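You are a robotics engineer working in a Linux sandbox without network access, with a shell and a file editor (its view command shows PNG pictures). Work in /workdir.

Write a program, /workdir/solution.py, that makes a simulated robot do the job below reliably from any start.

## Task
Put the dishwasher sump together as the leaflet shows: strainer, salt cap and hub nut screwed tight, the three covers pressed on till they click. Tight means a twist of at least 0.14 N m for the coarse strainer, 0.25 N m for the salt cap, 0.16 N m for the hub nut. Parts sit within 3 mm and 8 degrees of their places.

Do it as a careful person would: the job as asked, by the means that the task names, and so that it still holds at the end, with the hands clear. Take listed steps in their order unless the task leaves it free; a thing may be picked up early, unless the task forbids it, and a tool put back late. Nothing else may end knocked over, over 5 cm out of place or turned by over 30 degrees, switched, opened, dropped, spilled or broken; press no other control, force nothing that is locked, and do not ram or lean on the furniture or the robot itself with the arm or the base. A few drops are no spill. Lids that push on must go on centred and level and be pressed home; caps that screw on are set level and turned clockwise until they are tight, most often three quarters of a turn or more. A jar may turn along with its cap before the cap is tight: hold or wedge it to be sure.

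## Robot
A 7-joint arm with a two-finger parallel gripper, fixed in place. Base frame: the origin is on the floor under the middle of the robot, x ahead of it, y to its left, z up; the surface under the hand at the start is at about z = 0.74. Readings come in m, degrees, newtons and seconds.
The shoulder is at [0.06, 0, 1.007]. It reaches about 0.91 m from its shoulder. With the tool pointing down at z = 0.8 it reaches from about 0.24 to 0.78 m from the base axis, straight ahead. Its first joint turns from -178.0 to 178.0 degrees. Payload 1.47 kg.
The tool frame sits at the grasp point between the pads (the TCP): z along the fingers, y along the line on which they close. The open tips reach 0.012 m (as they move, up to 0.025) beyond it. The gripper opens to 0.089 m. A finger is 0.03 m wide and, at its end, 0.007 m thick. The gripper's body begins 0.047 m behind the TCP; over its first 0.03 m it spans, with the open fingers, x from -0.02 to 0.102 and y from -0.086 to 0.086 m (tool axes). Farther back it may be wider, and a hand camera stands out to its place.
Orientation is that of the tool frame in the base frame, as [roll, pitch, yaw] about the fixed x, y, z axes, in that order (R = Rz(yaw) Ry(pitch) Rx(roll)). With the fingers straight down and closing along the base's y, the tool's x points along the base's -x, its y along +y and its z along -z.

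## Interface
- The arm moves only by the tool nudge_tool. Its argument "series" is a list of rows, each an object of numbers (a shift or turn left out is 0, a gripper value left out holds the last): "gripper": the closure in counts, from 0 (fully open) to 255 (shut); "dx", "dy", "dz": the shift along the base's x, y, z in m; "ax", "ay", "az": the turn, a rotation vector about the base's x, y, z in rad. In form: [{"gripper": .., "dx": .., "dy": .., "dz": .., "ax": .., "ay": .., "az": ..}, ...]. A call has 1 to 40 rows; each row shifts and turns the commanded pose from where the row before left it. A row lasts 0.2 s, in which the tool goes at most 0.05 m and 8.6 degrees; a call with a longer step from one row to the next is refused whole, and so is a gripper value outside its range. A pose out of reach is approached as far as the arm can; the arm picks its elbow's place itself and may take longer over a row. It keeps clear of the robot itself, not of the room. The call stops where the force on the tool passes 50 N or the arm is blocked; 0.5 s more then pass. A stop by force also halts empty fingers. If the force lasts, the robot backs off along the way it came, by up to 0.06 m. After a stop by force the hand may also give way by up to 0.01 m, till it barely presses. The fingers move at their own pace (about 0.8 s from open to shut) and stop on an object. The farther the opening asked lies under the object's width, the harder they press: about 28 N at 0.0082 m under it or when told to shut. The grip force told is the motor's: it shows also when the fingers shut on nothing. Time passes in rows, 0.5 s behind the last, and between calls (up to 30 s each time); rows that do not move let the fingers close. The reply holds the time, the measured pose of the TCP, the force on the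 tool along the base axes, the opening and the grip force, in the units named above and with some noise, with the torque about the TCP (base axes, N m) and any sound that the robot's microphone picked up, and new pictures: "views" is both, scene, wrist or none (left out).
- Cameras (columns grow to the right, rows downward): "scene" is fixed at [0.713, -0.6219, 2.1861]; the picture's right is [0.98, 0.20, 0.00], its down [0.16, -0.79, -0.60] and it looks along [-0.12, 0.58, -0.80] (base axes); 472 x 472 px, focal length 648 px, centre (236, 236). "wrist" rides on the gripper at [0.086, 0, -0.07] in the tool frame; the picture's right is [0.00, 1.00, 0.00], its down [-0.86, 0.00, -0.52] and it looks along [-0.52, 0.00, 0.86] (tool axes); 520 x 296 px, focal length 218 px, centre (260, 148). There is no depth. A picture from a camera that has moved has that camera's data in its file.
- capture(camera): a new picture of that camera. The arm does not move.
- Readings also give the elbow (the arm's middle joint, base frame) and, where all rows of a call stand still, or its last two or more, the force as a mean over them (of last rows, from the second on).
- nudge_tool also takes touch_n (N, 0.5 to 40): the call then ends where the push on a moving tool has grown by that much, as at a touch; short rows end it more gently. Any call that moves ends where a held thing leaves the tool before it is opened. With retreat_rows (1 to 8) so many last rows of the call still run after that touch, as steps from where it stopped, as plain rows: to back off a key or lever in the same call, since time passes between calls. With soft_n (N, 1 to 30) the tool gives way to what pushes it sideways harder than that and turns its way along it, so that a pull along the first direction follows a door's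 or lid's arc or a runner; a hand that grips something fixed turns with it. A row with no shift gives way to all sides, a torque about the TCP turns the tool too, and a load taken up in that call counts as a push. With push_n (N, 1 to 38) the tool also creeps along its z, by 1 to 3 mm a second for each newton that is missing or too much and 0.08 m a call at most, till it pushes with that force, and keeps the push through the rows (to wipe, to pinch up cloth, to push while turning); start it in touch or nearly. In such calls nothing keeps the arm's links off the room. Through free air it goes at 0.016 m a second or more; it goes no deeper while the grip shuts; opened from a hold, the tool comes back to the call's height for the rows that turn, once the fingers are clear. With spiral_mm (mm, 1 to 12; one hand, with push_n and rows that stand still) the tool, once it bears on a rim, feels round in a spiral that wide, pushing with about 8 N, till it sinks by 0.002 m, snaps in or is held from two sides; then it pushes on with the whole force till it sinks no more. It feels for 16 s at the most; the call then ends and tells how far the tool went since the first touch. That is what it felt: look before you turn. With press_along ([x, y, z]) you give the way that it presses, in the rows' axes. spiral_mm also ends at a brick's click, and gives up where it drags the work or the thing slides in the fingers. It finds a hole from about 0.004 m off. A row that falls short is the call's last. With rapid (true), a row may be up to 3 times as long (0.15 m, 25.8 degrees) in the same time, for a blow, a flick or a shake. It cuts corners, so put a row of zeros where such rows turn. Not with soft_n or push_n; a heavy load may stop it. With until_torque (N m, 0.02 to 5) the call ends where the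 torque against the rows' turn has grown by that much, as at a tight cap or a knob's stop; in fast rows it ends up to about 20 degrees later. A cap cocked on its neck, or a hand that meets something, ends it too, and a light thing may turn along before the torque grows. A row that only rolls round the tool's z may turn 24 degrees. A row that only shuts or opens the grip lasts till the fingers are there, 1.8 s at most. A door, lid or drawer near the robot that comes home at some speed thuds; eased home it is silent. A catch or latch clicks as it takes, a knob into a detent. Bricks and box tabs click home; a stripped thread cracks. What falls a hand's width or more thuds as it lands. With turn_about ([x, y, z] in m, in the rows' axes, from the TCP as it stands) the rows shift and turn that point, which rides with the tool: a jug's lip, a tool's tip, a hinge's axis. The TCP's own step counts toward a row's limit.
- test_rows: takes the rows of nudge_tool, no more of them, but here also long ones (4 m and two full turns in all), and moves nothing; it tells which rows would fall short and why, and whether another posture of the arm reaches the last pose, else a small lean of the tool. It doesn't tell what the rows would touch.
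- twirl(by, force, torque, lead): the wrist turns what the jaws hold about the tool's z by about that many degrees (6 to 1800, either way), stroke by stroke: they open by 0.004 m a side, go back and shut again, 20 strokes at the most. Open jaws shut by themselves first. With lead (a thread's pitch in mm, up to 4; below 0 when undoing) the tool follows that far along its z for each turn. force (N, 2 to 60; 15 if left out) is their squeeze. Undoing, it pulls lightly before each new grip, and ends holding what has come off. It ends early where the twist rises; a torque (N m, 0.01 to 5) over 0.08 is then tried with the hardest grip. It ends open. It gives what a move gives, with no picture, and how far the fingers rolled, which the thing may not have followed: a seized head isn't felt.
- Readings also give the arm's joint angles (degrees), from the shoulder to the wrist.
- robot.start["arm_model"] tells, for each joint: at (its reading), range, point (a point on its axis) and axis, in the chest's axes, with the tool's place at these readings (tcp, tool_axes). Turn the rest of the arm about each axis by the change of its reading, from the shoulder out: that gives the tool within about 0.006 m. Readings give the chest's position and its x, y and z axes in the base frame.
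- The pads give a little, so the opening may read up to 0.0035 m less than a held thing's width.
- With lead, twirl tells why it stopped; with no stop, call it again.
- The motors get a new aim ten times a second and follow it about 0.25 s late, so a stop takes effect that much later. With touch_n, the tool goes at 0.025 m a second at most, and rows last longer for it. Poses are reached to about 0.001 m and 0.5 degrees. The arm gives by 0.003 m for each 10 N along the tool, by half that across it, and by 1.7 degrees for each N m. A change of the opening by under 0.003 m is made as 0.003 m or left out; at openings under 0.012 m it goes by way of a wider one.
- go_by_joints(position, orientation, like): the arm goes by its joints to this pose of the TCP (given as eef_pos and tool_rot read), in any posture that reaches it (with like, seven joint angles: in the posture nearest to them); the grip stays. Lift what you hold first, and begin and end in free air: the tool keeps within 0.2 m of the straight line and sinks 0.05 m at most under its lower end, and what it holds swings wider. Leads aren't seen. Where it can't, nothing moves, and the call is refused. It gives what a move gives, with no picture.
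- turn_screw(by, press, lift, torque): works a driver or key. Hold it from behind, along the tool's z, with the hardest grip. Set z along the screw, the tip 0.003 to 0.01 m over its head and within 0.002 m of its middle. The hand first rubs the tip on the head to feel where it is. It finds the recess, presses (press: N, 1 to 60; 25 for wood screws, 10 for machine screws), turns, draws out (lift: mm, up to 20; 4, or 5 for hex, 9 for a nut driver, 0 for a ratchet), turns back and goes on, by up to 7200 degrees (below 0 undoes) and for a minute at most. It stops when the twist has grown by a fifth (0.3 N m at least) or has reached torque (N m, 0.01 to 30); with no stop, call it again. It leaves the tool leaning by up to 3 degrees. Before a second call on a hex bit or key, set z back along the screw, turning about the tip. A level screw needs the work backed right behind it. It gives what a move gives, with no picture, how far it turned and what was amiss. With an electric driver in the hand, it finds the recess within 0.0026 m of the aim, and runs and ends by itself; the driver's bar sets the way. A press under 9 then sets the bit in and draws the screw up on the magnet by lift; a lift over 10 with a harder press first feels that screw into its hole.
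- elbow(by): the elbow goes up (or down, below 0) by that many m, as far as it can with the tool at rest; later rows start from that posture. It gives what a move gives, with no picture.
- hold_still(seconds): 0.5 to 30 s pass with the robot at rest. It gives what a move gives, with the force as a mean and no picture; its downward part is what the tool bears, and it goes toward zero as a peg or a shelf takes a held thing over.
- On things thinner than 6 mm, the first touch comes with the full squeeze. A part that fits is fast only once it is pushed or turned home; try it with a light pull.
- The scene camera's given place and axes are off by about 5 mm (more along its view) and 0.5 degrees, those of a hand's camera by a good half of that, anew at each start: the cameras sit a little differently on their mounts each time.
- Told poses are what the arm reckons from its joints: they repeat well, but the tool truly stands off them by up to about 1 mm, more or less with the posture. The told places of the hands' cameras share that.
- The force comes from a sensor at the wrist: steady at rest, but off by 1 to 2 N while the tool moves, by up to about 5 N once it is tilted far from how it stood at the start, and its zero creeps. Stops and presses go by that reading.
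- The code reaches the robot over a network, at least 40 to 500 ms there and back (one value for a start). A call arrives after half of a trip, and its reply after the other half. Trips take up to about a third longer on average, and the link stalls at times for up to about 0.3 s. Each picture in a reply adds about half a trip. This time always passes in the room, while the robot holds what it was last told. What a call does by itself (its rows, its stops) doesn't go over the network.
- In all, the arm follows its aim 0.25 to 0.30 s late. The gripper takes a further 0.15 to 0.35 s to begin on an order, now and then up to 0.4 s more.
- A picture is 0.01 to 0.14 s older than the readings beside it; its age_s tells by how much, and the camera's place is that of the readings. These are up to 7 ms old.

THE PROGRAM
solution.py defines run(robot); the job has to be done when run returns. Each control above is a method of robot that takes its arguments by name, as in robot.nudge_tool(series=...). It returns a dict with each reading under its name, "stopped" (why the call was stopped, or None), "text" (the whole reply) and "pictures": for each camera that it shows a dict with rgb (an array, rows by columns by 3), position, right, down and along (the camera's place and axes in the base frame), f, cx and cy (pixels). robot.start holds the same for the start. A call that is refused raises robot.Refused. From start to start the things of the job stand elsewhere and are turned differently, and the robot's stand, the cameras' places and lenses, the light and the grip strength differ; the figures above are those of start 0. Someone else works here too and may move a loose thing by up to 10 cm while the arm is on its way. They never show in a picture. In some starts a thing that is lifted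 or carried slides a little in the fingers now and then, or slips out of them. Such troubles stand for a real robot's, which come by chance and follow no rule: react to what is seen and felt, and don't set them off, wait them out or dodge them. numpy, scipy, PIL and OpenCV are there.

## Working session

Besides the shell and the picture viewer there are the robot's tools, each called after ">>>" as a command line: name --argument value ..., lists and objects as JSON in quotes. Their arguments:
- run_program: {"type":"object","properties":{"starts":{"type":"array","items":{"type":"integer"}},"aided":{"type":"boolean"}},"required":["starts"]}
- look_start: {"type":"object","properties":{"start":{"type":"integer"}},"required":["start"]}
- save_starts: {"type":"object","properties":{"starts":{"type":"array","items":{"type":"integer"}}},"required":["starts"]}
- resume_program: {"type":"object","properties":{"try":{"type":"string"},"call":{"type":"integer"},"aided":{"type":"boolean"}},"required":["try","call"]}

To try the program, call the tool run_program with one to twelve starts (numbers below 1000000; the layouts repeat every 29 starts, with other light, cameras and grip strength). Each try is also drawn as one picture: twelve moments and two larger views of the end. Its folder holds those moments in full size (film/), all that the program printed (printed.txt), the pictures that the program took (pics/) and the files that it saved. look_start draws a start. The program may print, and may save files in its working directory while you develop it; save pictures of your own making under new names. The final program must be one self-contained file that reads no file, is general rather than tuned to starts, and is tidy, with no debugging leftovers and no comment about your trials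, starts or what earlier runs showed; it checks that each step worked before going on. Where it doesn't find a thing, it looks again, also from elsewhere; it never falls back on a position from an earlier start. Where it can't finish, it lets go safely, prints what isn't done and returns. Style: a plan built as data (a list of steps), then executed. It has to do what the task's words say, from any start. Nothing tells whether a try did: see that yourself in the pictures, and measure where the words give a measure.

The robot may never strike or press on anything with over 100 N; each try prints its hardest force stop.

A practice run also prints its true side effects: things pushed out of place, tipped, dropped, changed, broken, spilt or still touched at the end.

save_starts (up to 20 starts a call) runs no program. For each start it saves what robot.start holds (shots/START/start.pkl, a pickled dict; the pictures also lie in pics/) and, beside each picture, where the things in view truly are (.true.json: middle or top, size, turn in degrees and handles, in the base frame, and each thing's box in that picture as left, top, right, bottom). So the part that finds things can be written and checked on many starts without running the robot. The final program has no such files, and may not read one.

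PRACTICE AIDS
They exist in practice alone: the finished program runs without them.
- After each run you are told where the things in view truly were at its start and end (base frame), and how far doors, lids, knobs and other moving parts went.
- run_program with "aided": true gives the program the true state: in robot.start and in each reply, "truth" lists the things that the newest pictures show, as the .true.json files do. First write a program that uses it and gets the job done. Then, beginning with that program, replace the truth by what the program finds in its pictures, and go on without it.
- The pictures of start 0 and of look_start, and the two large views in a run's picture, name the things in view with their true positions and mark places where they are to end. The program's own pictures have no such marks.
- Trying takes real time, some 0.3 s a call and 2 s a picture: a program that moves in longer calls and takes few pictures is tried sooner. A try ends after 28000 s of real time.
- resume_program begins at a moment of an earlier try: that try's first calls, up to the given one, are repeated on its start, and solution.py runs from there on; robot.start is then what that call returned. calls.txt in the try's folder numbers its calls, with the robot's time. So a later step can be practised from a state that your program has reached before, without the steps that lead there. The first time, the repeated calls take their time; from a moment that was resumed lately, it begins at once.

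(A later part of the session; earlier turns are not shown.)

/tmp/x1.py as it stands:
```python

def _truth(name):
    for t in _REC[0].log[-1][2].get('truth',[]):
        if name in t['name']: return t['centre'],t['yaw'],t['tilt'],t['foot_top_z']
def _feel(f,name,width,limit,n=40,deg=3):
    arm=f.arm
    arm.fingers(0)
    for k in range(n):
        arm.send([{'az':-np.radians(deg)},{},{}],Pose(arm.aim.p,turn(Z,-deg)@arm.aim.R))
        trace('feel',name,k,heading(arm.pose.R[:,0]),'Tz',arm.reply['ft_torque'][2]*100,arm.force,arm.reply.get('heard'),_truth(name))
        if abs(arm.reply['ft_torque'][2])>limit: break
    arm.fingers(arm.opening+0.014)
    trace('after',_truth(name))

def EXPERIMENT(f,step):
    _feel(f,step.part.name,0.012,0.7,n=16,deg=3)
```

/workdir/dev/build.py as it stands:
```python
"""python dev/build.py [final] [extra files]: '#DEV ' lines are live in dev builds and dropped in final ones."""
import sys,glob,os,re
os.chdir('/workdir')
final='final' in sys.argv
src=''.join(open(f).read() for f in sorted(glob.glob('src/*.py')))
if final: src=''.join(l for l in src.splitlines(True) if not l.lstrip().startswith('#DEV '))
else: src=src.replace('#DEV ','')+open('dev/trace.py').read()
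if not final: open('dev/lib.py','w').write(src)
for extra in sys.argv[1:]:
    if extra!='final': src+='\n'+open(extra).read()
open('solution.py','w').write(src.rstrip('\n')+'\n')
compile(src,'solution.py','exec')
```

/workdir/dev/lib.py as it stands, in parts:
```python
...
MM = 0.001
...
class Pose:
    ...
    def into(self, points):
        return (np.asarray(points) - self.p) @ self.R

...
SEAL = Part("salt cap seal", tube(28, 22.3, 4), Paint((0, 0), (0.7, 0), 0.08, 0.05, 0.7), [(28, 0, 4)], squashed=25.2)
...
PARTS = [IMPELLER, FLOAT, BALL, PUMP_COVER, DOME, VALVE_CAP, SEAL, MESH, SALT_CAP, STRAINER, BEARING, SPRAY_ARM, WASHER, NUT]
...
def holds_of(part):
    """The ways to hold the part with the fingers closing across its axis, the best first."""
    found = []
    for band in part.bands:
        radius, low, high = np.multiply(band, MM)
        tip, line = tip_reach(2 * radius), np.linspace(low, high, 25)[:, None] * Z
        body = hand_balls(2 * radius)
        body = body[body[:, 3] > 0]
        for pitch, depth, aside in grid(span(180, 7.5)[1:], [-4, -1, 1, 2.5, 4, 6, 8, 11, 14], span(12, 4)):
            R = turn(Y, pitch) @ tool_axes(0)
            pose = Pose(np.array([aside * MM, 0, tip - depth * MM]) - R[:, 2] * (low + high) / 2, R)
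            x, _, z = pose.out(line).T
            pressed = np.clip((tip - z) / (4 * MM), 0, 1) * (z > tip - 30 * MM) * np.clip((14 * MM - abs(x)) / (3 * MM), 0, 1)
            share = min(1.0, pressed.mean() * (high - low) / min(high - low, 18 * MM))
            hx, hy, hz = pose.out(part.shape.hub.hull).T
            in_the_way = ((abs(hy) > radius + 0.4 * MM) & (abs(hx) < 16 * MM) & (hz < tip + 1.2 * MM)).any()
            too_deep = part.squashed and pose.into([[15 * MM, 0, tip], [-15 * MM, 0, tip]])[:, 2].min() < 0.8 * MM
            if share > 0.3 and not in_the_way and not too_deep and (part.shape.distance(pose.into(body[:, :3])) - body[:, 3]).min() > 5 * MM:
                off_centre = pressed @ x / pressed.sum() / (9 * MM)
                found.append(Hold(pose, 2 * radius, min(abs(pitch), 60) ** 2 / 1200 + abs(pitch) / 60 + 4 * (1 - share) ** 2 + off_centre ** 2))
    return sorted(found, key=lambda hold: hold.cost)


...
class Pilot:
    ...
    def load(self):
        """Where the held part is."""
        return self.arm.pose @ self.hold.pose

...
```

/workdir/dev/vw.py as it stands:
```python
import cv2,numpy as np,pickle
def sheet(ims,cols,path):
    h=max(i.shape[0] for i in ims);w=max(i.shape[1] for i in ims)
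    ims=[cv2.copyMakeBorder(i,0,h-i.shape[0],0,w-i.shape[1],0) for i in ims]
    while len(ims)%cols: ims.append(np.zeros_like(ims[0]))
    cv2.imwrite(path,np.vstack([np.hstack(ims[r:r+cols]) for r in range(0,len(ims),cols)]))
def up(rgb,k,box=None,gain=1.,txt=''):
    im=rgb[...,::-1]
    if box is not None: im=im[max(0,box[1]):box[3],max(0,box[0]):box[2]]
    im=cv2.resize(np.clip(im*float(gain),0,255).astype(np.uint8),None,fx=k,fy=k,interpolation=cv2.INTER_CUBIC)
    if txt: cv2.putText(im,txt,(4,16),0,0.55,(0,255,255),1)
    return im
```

```bash
cd /workdir && cat dev/data.py dev/t1.py dev/t_plan.py; ls shots | head -50
```

```text
import sys;sys.path.insert(0,'/workdir/dev')
from t1 import *
def load(run):
    """views by tag, calibrated"""
    L=pickle.load(open(f'/workdir/runs/{run}/log.pkl','rb'))
    if isinstance(L[0],tuple): L=[o for _,_,o in L]
    T={}
    for a,b in zip(L,L[1:]):
        for k in ('eef_pos','tool_rot','gripper_width'): b.setdefault(k,a[k])
    for o in L: T.update({t['name']:t for t in o.get('truth',[])})
    opt=Optics(); V=[(o.get('tag',''),mk(o,opt)) for o in L if 'wrist' in o.get('pictures',{})]
    return L,T,opt,V
def calib(T,opt,views):
    S=T['dishwasher sump']; sump=Sump()
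    p=Pose(np.array([*S['centre'][:2],TABLE]),turn(Z,S['yaw']))
    p=search(views[:1],sump,[p],flat_grid(.012,.002),.001)[0][1]
    for k in range(1,len(views)+1):
        p=fit(views[:k],sump,p,(10,10,.3,0,0,5),optics=opt,reaches=(6,5,4,3,3,2,2,1.5,1.5))
    return p
SHAPES={p.name:p.shape for p in PARTS}
def truth_pose(t,shape,views=None):
    """pose from truth; tilt direction searched in views"""
    c=np.array(t['centre'],float)
    if t['name']=='valve ball': return Pose(c-shape.middle)
    if t['tilt']==0:
        c[2]=t['foot_top_z'][0]; return Pose(c,turn(Z,t['yaw']))
    poses=[]
    for az in range(0,360,6):
        R=turn(turn(Z,az)@X,t['tilt']); R=turn(Z,wrap(t['yaw']-heading(R[:,0])))@R if t['name']=='spray arm' and 0 else R
        if t['name']=='spray arm': R=R@turn(Z,t['yaw'])
        poses.append(Pose(c-R@shape.middle,R))
    return search(views,shape,poses,grid(span(.002,.001),span(.002,.001),[0.]),.0007)[0][1]
def near_views(V,c,dmax):
    return [v for t,v in V if v.shows(c) and 0.05<v.camera.into(c)[2] and np.linalg.norm(v.camera.p-c)<dmax]
_cache={}
def ready(run):
    L,T,opt,V=load(run)
    p=calib(T,opt,[v for t,v in V if t in('sump','find','cal')])
    return L,T,opt,V,p
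def labelled(only=None):
    for run,d in pickle.load(open('/workdir/dev/labels.pkl','rb')).items():
        if only and run.split('start')[1] not in only: continue
        L,T,opt,V=load(run); opt.seat=Pose(*d['seat']); p=Pose(*d['sump'])
        v=[v for t,v in V if t][0]; pts=p.out(grid(span(.14,.01),span(.095,.01),[.038]))
        opt.grey=np.median(v.look_up(v.rgb,v.project(pts))[v.shows(pts)],0)
        yield run,L,T,opt,[mk(o,opt) for o in L if 'wrist' in o.get('pictures',{}) and o.get('tag')],p,{n:Pose(*q) for n,q in d['poses'].items()}
def from_run(run,state_run=None,k=0):
    """log, optics, state of a run made with rec.py"""
    L=[o for _,_,o in pickle.load(open(f'/workdir/runs/{run}/log.pkl','rb'))]
    K=pickle.load(open(f'/workdir/runs/{state_run or run}/kept.pkl','rb'))
    d=[x[2] for x in K if x[1]=='state' and x[2]['k']==k][0]
    return L,Optics(Pose(*d['seat']),d['grey']),d,K
import sys;sys.path.insert(0,'/workdir/dev')
from lib import *
from vw import *
np.set_printoptions(suppress=True,precision=2,linewidth=160)
def mk(o,opt):
    return View(o['pictures']['wrist'],opt,Pose(np.array(o['eef_pos']),Rotation.from_euler('xyz',o['tool_rot'],degrees=True).as_matrix()),o['gripper_width'])
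def draw(v,items,k=3,box=None,gain=1.3,txt='',mask=False):
    rgb=v.rgb/v.optics.grey*75
    if mask: rgb=rgb+60*(1-v.open[...,None])*np.array([1,0,0])
    im=up(rgb,k,gain=gain)
    for sh,po,col in items:
        l,n,w,_=v.trace(sh,po)
        for p in v.pixels(l): cv2.circle(im,tuple(((p+.5)*k-.5).round().astype(int).clip(-9999,9999)),1 if k>=3 else 0,col,-1)
    if box is not None:
        c,h=box; c=np.clip(c,h,[520-h,296-h]).astype(int); im=im[int((c[1]-h)*k):int((c[1]+h)*k),int((c[0]-h)*k):int((c[0]+h)*k)].copy()
    if txt: cv2.putText(im,txt,(4,14),0,0.45,(0,255,255),1)
    return im
import sys;sys.path.insert(0,'/workdir/dev')
from data import *
import time
F=pickle.load(open('/workdir/dev/furn.pkl','rb'))
SEAT=dict(zip(PARTS,[('pump',0),('float',0),('valve',3),('pump',0),('float',0),('valve',0),('salt',3),('filter',0),('salt',4),('filter',0),('tower',63.5),('tower',68.5),('tower',89),('tower',92)]))
t0=time.time(); print([len(holds_of(p)) for p in PARTS],time.time()-t0)
for run,L,T,opt,V,p,P in labelled(sys.argv[1].split(',') if len(sys.argv)>1 else None):
    f=[Pose(*a) for a in F[run]]; b=Bench(Sump(),p,f[:2],f[2]); t0=time.time(); s=run[4:]
    b.poses={q:P[q.name] for q in PARTS}; pl=Planner(Chain(L[0]),b)
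    for part in PARTS:
        home=b.seat(SEAT[part][0]).shifted(Z*SEAT[part][1]*MM)
        r=pl.transfer(part,b.poses[part],[(0,home@Pose(np.zeros(3),turn(Z,y))) for y in (span(180,7.5)[1:] if part is not SPRAY_ARM else (0,180))])
        s+=f" {part.name.split()[-1][:4]}:"+('NONE' if r is None else f"{angle_between(r[0].pose.axis,-Z):.0f}/{r[0].cost+r[1].cost:.1f}")
        b.poses[part]=home
    print(s,f'{time.time()-t0:.0f}s',flush=True)
0
1
10
11
12
13
14
15
16
17
18
19
2
20
21
22
23
24
25
26
27
28
29
3
30
31
32
33
34
35
36
37
38
39
4
5
6
7
8
9
```

```bash
cd /workdir && cat > /tmp/q.py <<'E'
import json,glob,numpy as np
for s in range(29):
    T={}
    for f in glob.glob(f'/workdir/shots/{s}/**/*.true.json',recursive=True):
        d=json.load(open(f))
        for t in (d if isinstance(d,list) else d.get('things',[])): T[t['name']]=t
    r=lambda n: (f"{np.hypot(T[n]['centre'][0]-.06,T[n]['centre'][1]):.2f}/{T[n].get('tilt',0):.0f}" if n in T else '-')
    if s==0: print(list(T)); print(T['salt cap seal'])
    print(s,' '.join(f"{n.split()[-1][:4]}:{r(n)}" for n in ['dishwasher sump','pump impeller','flood float','valve ball','pump cover','float dome','valve cap','salt cap seal','mesh filter','salt cap','coarse strainer','bearing ring','spray arm','thrust washer','hub nut']))
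E
python /tmp/q.py
```

```text
['dishwasher sump', 'valve ball', 'pump impeller', 'mesh filter', 'flood float', 'salt cap seal', 'bearing ring', 'spray arm', 'thrust washer', 'valve cap', 'pump cover', 'coarse strainer', 'float dome', 'salt cap', 'hub nut', 'sump parts board']
{'name': 'salt cap seal', 'centre': [0.549, 0.101, 0.763], 'size': [0.056, 0.056, 0.004], 'yaw': -39.0, 'tilt': 0, 'foot_top_z': [0.761, 0.765], 'box': [218, 341, 241, 362]}
0 sump:0.53/0 impe:0.46/0 floa:0.66/0 ball:0.41/0 cove:0.57/0 dome:0.70/0 cap:0.61/0 seal:0.50/0 filt:0.61/0 cap:0.59/0 stra:0.61/0 ring:0.56/0 arm:0.77/0 wash:0.63/0 nut:0.68/0
1 sump:0.62/0 impe:0.42/19 floa:0.43/0 ball:- cove:0.55/0 dome:0.54/0 cap:0.57/0 seal:0.65/0 filt:0.43/0 cap:0.85/0 stra:0.60/0 ring:0.71/0 arm:0.79/0 wash:0.78/0 nut:0.82/0
2 sump:0.50/0 impe:0.47/0 floa:0.60/0 ball:- cove:0.46/0 dome:0.59/0 cap:0.49/0 seal:0.54/0 filt:0.45/0 cap:0.43/0 stra:0.34/0 ring:0.60/0 arm:0.71/0 wash:0.66/0 nut:0.68/0
3 sump:0.55/0 impe:0.56/0 floa:0.40/0 ball:0.48/0 cove:0.54/0 dome:0.44/0 cap:0.58/0 seal:0.52/0 filt:0.36/0 cap:0.50/0 stra:0.58/0 ring:0.57/0 arm:0.76/5 wash:0.64/0 nut:0.76/0
4 sump:0.53/0 impe:0.31/0 floa:0.38/0 ball:0.62/0 cove:0.53/0 dome:0.58/0 cap:0.56/0 seal:0.53/0 filt:0.65/0 cap:0.64/0 stra:0.46/0 ring:0.59/0 arm:0.78/4 wash:0.66/0 nut:0.43/0
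5 sump:0.48/0 impe:0.28/0 floa:0.47/39 ball:0.41/0 cove:0.48/0 dome:0.31/19 cap:0.52/0 seal:0.50/0 filt:0.47/0 cap:0.57/17 stra:0.57/0 ring:0.57/0 arm:0.76/0 wash:0.63/0 nut:0.67/33
6 sump:0.57/0 impe:0.39/0 floa:0.51/0 ball:0.73/0 cove:0.63/0 dome:0.74/0 cap:0.67/0 seal:0.52/0 filt:0.65/0 cap:0.72/21 stra:0.38/0 ring:0.56/0 arm:0.72/5 wash:0.64/0 nut:0.61/0
7 sump:0.53/0 impe:0.64/0 floa:0.70/0 ball:0.68/0 cove:0.55/0 dome:0.65/0 cap:0.59/0 seal:0.52/0 filt:0.49/0 cap:0.45/0 stra:0.71/122 ring:0.57/0 arm:0.70/18 wash:0.65/0 nut:0.59/0
8 sump:0.62/0 impe:0.46/0 floa:0.81/90 ball:0.53/0 cove:0.64/0 dome:0.60/0 cap:0.68/0 seal:0.59/0 filt:0.44/0 cap:0.45/0 stra:0.61/0 ring:0.63/0 arm:0.82/9 wash:0.72/0 nut:0.71/0
9 sump:0.55/0 impe:0.41/0 floa:0.38/0 ball:0.42/0 cove:0.62/0 dome:0.74/0 cap:0.66/0 seal:0.54/0 filt:0.48/18 cap:0.45/0 stra:0.72/0 ring:0.59/0 arm:0.70/15 wash:0.66/0 nut:0.73/0
10 sump:0.55/0 impe:0.56/23 floa:0.49/0 ball:- cove:0.57/0 dome:0.64/0 cap:0.61/0 seal:0.54/0 filt:0.45/16 cap:0.62/0 stra:0.37/0 ring:0.59/0 arm:0.71/0 wash:0.66/0 nut:0.82/0
11 sump:0.47/0 impe:0.58/0 floa:0.65/26 ball:0.26/0 cove:0.48/0 dome:0.54/0 cap:0.52/0 seal:0.50/0 filt:0.40/19 cap:0.61/0 stra:0.27/0 ring:0.55/0 arm:0.70/15 wash:0.63/0 nut:0.69/0
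12 sump:0.59/0 impe:0.40/0 floa:0.46/0 ball:0.59/0 cove:0.59/0 dome:0.71/0 cap:0.63/0 seal:0.57/0 filt:0.70/0 cap:0.57/0 stra:0.79/180 ring:0.61/0 arm:0.82/0 wash:0.69/0 nut:0.43/0
13 sump:0.54/0 impe:0.55/0 floa:0.32/0 ball:- cove:0.57/0 dome:0.65/0 cap:0.61/0 seal:0.48/0 filt:0.39/26 cap:0.50/16 stra:0.72/0 ring:0.51/0 arm:0.68/20 wash:0.60/0 nut:0.77/0
14 sump:0.58/0 impe:0.43/0 floa:0.51/0 ball:0.65/47 cove:0.61/0 dome:0.71/0 cap:0.64/0 seal:0.57/0 filt:0.42/0 cap:0.43/0 stra:0.67/0 ring:0.61/0 arm:0.78/8 wash:0.69/0 nut:0.77/0
15 sump:0.55/0 impe:0.60/0 floa:0.56/0 ball:0.49/0 cove:0.51/0 dome:0.46/17 cap:0.54/0 seal:0.58/0 filt:0.66/17 cap:0.74/0 stra:0.56/0 ring:0.63/0 arm:0.80/0 wash:0.70/0 nut:0.79/0
16 sump:0.53/0 impe:0.35/0 floa:0.72/28 ball:0.40/0 cove:0.55/0 dome:0.61/0 cap:0.59/0 seal:0.52/0 filt:0.53/0 cap:0.78/0 stra:0.65/0 ring:0.57/0 arm:0.73/5 wash:0.64/0 nut:0.41/0
17 sump:0.55/0 impe:0.63/0 floa:0.40/0 ball:0.37/0 cove:0.51/0 dome:0.37/0 cap:0.54/0 seal:0.58/0 filt:0.37/0 cap:0.53/0 stra:0.56/0 ring:0.64/0 arm:0.85/0 wash:0.71/0 nut:0.78/0
18 sump:0.59/0 impe:0.41/0 floa:0.51/32 ball:0.51/0 cove:0.59/0 dome:0.46/0 cap:0.62/0 seal:0.58/0 filt:0.73/16 cap:0.44/0 stra:0.36/83 ring:0.63/0 arm:0.74/0 wash:0.70/0 nut:0.79/0
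19 sump:0.52/0 impe:0.59/0 floa:0.68/0 ball:0.51/0 cove:0.57/0 dome:0.69/0 cap:0.61/0 seal:0.49/0 filt:0.48/0 cap:0.33/0 stra:0.59/0 ring:0.54/0 arm:0.76/8 wash:0.62/0 nut:0.66/0
20 sump:0.57/0 impe:0.70/19 floa:0.40/0 ball:0.63/0 cove:0.59/0 dome:0.58/25 cap:0.63/0 seal:0.55/0 filt:0.55/0 cap:0.63/0 stra:0.47/0 ring:0.60/0 arm:0.78/0 wash:0.68/0 nut:0.81/0
21 sump:0.52/0 impe:0.34/0 floa:0.66/0 ball:- cove:0.53/0 dome:0.62/0 cap:0.56/0 seal:0.54/0 filt:0.37/0 cap:0.76/0 stra:0.51/0 ring:0.60/0 arm:0.78/4 wash:0.67/0 nut:0.48/0
22 sump:0.62/0 impe:0.48/0 floa:0.56/0 ball:0.62/93 cove:0.66/0 dome:0.63/0 cap:0.70/0 seal:0.58/0 filt:0.81/16 cap:0.46/0 stra:0.71/0 ring:0.62/0 arm:0.83/0 wash:0.70/0 nut:0.83/24
23 sump:0.51/0 impe:0.50/0 floa:0.57/0 ball:0.42/0 cove:0.48/0 dome:0.61/0 cap:0.51/0 seal:0.51/0 filt:0.37/0 cap:0.73/0 stra:0.28/0 ring:0.57/0 arm:0.69/0 wash:0.63/0 nut:0.76/0
24 sump:0.54/0 impe:0.64/0 floa:0.34/0 ball:- cove:0.54/0 dome:0.50/0 cap:0.57/0 seal:0.57/0 filt:0.38/0 cap:0.75/0 stra:0.55/0 ring:0.62/0 arm:0.83/5 wash:0.69/0 nut:0.59/0
25 sump:0.54/0 impe:0.40/31 floa:0.48/0 ball:0.42/0 cove:0.54/0 dome:0.69/15 cap:0.57/0 seal:0.55/0 filt:0.35/16 cap:0.36/0 stra:0.62/0 ring:0.60/0 arm:0.72/0 wash:0.67/0 nut:0.78/0
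26 sump:0.52/0 impe:0.57/0 floa:0.62/0 ball:0.45/0 cove:0.53/0 dome:0.64/0 cap:0.56/0 seal:0.55/0 filt:0.35/0 cap:0.36/0 stra:0.63/0 ring:0.60/0 arm:0.71/0 wash:0.67/0 nut:0.46/0
27 sump:0.51/0 impe:0.30/0 floa:0.31/0 ball:- cove:0.47/0 dome:0.53/0 cap:0.51/0 seal:0.55/0 filt:0.35/0 cap:0.48/0 stra:0.38/0 ring:0.61/0 arm:0.73/0 wash:0.68/0 nut:0.76/0
28 sump:0.59/0 impe:0.67/0 floa:0.54/0 ball:- cove:0.59/0 dome:0.42/0 cap:0.63/0 seal:0.56/0 filt:0.50/0 cap:0.73/0 stra:0.70/0 ring:0.59/0 arm:0.79/8 wash:0.68/0 nut:0.83/21
```

```bash
cd /workdir && python - <<'E'
import re
s=open('src/h_grips.py').read()
s=s.replace("""            too_deep = part.squashed and pose.into([[15 * MM, 0, tip], [-15 * MM, 0, tip]])[:, 2].min() < 0.8 * MM
            if share > 0.3 and""","""            too_deep = part.squashed and (abs(pitch) > 45 or pose.into([[15 * MM, 0, tip], [-15 * MM, 0, tip]])[:, 2].min() < 0.8 * MM)
            if share > (0.25 if part.squashed else 0.3) and""")
open('src/h_grips.py','w').write(s)
E
python dev/build.py /tmp/x1.py dev/rec.py && cd dev && python -c "
from lib import *
for h in holds_of(SEAL)[:12]: print(h.pitch,h.pose.p*1000,h.cost)
for p in PARTS: print(p.name,len(holds_of(p)),holds_of(p)[0].pose.p*1000,holds_of(p)[0].pitch)
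"
```

```text
0.0 [ 0.         0.        22.6139516] 2.0449000000000006
0.0 [-4.         0.        22.6139516] 2.2424308641975315
0.0 [ 4.         0.        22.6139516] 2.2424308641975315
0.0 [-8.         0.        22.6139516] 2.835023456790124
0.0 [ 8.         0.        22.6139516] 2.835023456790124
pump impeller 119 [ 0.          0.         39.49672718] 0.0
flood float 2346 [ 0.          0.         24.25863987] 0.0
valve ball 2016 [ 0.          0.         28.99090834] 0.0
pump cover 2540 [ 0.          0.         30.92713292] 0.0
float dome 2469 [ 0.          0.         40.14163404] 0.0
valve cap 2536 [ 0.          0.         30.25863987] 0.0
salt cap seal 5 [ 0.         0.        22.6139516] 0.0
mesh filter 2509 [ 0.          0.         39.62128847] 0.0
salt cap 2346 [ 0.         0.        21.6139516] 0.0
coarse strainer 1403 [ 0.         0.        69.4583327] 0.0
bearing ring 2086 [ 0.          0.         18.58326913] 0.0
spray arm 1147 [ 0.          0.         18.44155686] 0.0
thrust washer 2016 [ 0.          0.         20.17174773] 0.0
hub nut 2312 [ 0.          0.         23.25863987] 0.0
```

>>> run_program --starts '[2,26]' --aided true

```text
start 2: the program ran to its end; ended at 1149 s after 419 calls; force stops 0; side effects: none; picture: runs/014_start2/film.png
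truly, at the start (base frame, m): dishwasher sump middle [0.512, 0.215, 0.811], turned -45.0 degrees; pump impeller middle [0.115, 0.465, 0.752], turned 104.0 degrees; mesh filter middle [0.35, 0.344, 0.771], turned -51.0 degrees; flood float middle [0.47, 0.439, 0.751], turned 125.0 degrees; salt cap seal middle [0.596, -0.035, 0.763], turned -52.0 degrees; bearing ring middle [0.647, -0.1, 0.763], turned -52.0 degrees; spray arm middle [0.754, -0.154, 0.761], turned -149.0 degrees; thrust washer middle [0.722, -0.042, 0.762], turned -52.0 degrees; valve cap middle [0.219, 0.466, 0.766], turned -45.0 degrees; pump cover middle [0.272, 0.413, 0.767], turned -45.0 degrees; coarse strainer middle [0.352, 0.168, 0.768], turned 36.0 degrees; float dome middle [0.335, 0.527, 0.772], turned -60.0 degrees; salt cap middle [0.491, 0.001, 0.751], turned 6.0 degrees; hub nut middle [0.733, 0.075, 0.762], turned 76.0 degrees; sump parts board middle [0.275, 0.409, 0.748], turned -45.0 degrees; sump leaflet middle [0.72, 0.422, 0.873], turned -47.0 degrees
truly, at the end (base frame, m): dishwasher sump middle [0.512, 0.215, 0.811], turned -45.0 degrees; mesh filter middle [0.407, 0.251, 0.797], turned -66.0 degrees; flood float middle [0.625, 0.187, 0.789], turned 101.0 degrees; salt cap seal middle [0.523, 0.152, 0.78], turned -35.0 degrees; spray arm middle [0.537, 0.24, 0.856], turned 135.0 degrees; thrust washer middle [0.722, -0.042, 0.762], turned -52.0 degrees; valve cap middle [0.484, 0.328, 0.792], turned -75.0 degrees; pump cover middle [0.471, 0.174, 0.795], turned -34.0 degrees; coarse strainer middle [0.406, 0.25, 0.807], turned 44.0 degrees; float dome middle [0.625, 0.186, 0.798], turned -106.0 degrees; salt cap middle [0.547, 0.109, 0.793], turned -155.0 degrees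; hub nut middle [0.733, 0.075, 0.762], turned 76.0 degrees; spray arm board middle [0.718, -0.036, 0.752], turned -52.0 degrees
pump cover: it is not where it was
pump cover: it is not where it was
pump cover: it is not where it was
pump cover: it is not where it was
pump cover: it is not where it was
pump cover: it is not where it was
salt cap: it does not go onto its seat
salt cap: it does not go onto its seat
salt cap: it does not go onto its seat
thrust washer: it is not where it was
thrust washer: it is not where it was
thrust washer: it is not where it was
thrust washer: it is not where it was
thrust washer: it is not where it was
thrust washer: it is not where it was
thrust washer: it is not where it was
Stopped, as the thrust washer could not be fitted. Not done: thrust washer, hub nut.

start 26: the program ran to its end; ended at 521 s after 277 calls; force stops 0; side effects: none; picture: runs/014_start26/film.png
truly, at the start (base frame, m): dishwasher sump middle [0.5, 0.283, 0.811], turned -42.0 degrees; valve ball middle [0.071, 0.447, 0.75], turned 92.0 degrees; pump impeller middle [0.144, 0.565, 0.752], turned 161.0 degrees; mesh filter middle [0.197, 0.323, 0.759], turned 128.0 degrees; flood float middle [0.189, 0.607, 0.751], turned 38.0 degrees; salt cap seal middle [0.606, 0.068, 0.763], turned -52.0 degrees; bearing ring middle [0.657, 0.002, 0.763], turned -52.0 degrees; spray arm middle [0.765, -0.024, 0.761], turned 46.0 degrees; thrust washer middle [0.732, 0.06, 0.762], turned -52.0 degrees; valve cap middle [0.219, 0.537, 0.766], turned -45.0 degrees; pump cover middle [0.272, 0.484, 0.767], turned -45.0 degrees; coarse strainer middle [0.435, 0.508, 0.78], turned -78.0 degrees; float dome middle [0.362, 0.56, 0.772], turned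 -83.0 degrees; salt cap middle [0.371, 0.176, 0.751], turned -43.0 degrees; hub nut middle [0.52, -0.006, 0.75], turned 167.0 degrees; sump parts board middle [0.275, 0.48, 0.748], turned -45.0 degrees
truly, at the end (base frame, m): dishwasher sump middle [0.5, 0.283, 0.811], turned -42.0 degrees; valve ball middle [0.466, 0.394, 0.788], turned 64.0 degrees; mesh filter middle [0.197, 0.323, 0.759], turned 128.0 degrees; flood float middle [0.614, 0.26, 0.789], turned -50.0 degrees; salt cap seal middle [0.606, 0.068, 0.763], turned -52.0 degrees; bearing ring middle [0.657, 0.002, 0.763], turned -52.0 degrees; spray arm middle [0.765, -0.024, 0.761], turned 46.0 degrees; thrust washer middle [0.732, 0.06, 0.762], turned -52.0 degrees; valve cap middle [0.219, 0.537, 0.766], turned -45.0 degrees; pump cover middle [0.461, 0.24, 0.794], turned -102.0 degrees; coarse strainer middle [0.435, 0.508, 0.78], turned -78.0 degrees; float dome middle [0.614, 0.26, 0.799], turned -118.0 degrees; salt cap middle [0.371, 0.176, 0.751], turned -43.0 degrees; hub nut middle [0.52, -0.006, 0.75], turned 167.0 degrees; sump parts board middle [0.275, 0.48, 0.748], turned -45.0 degrees
float dome: it did not click
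float dome: it did not click
float dome: it is not where it was
float dome: it is not where it was
float dome: it is not where it was
float dome: it is not where it was
float dome: it is not where it was
Stopped, as the float dome could not be fitted. Not done: float dome, valve cap, salt cap seal, mesh filter, salt cap, coarse strainer, bearing ring, spray arm, thrust washer, hub nut.
```

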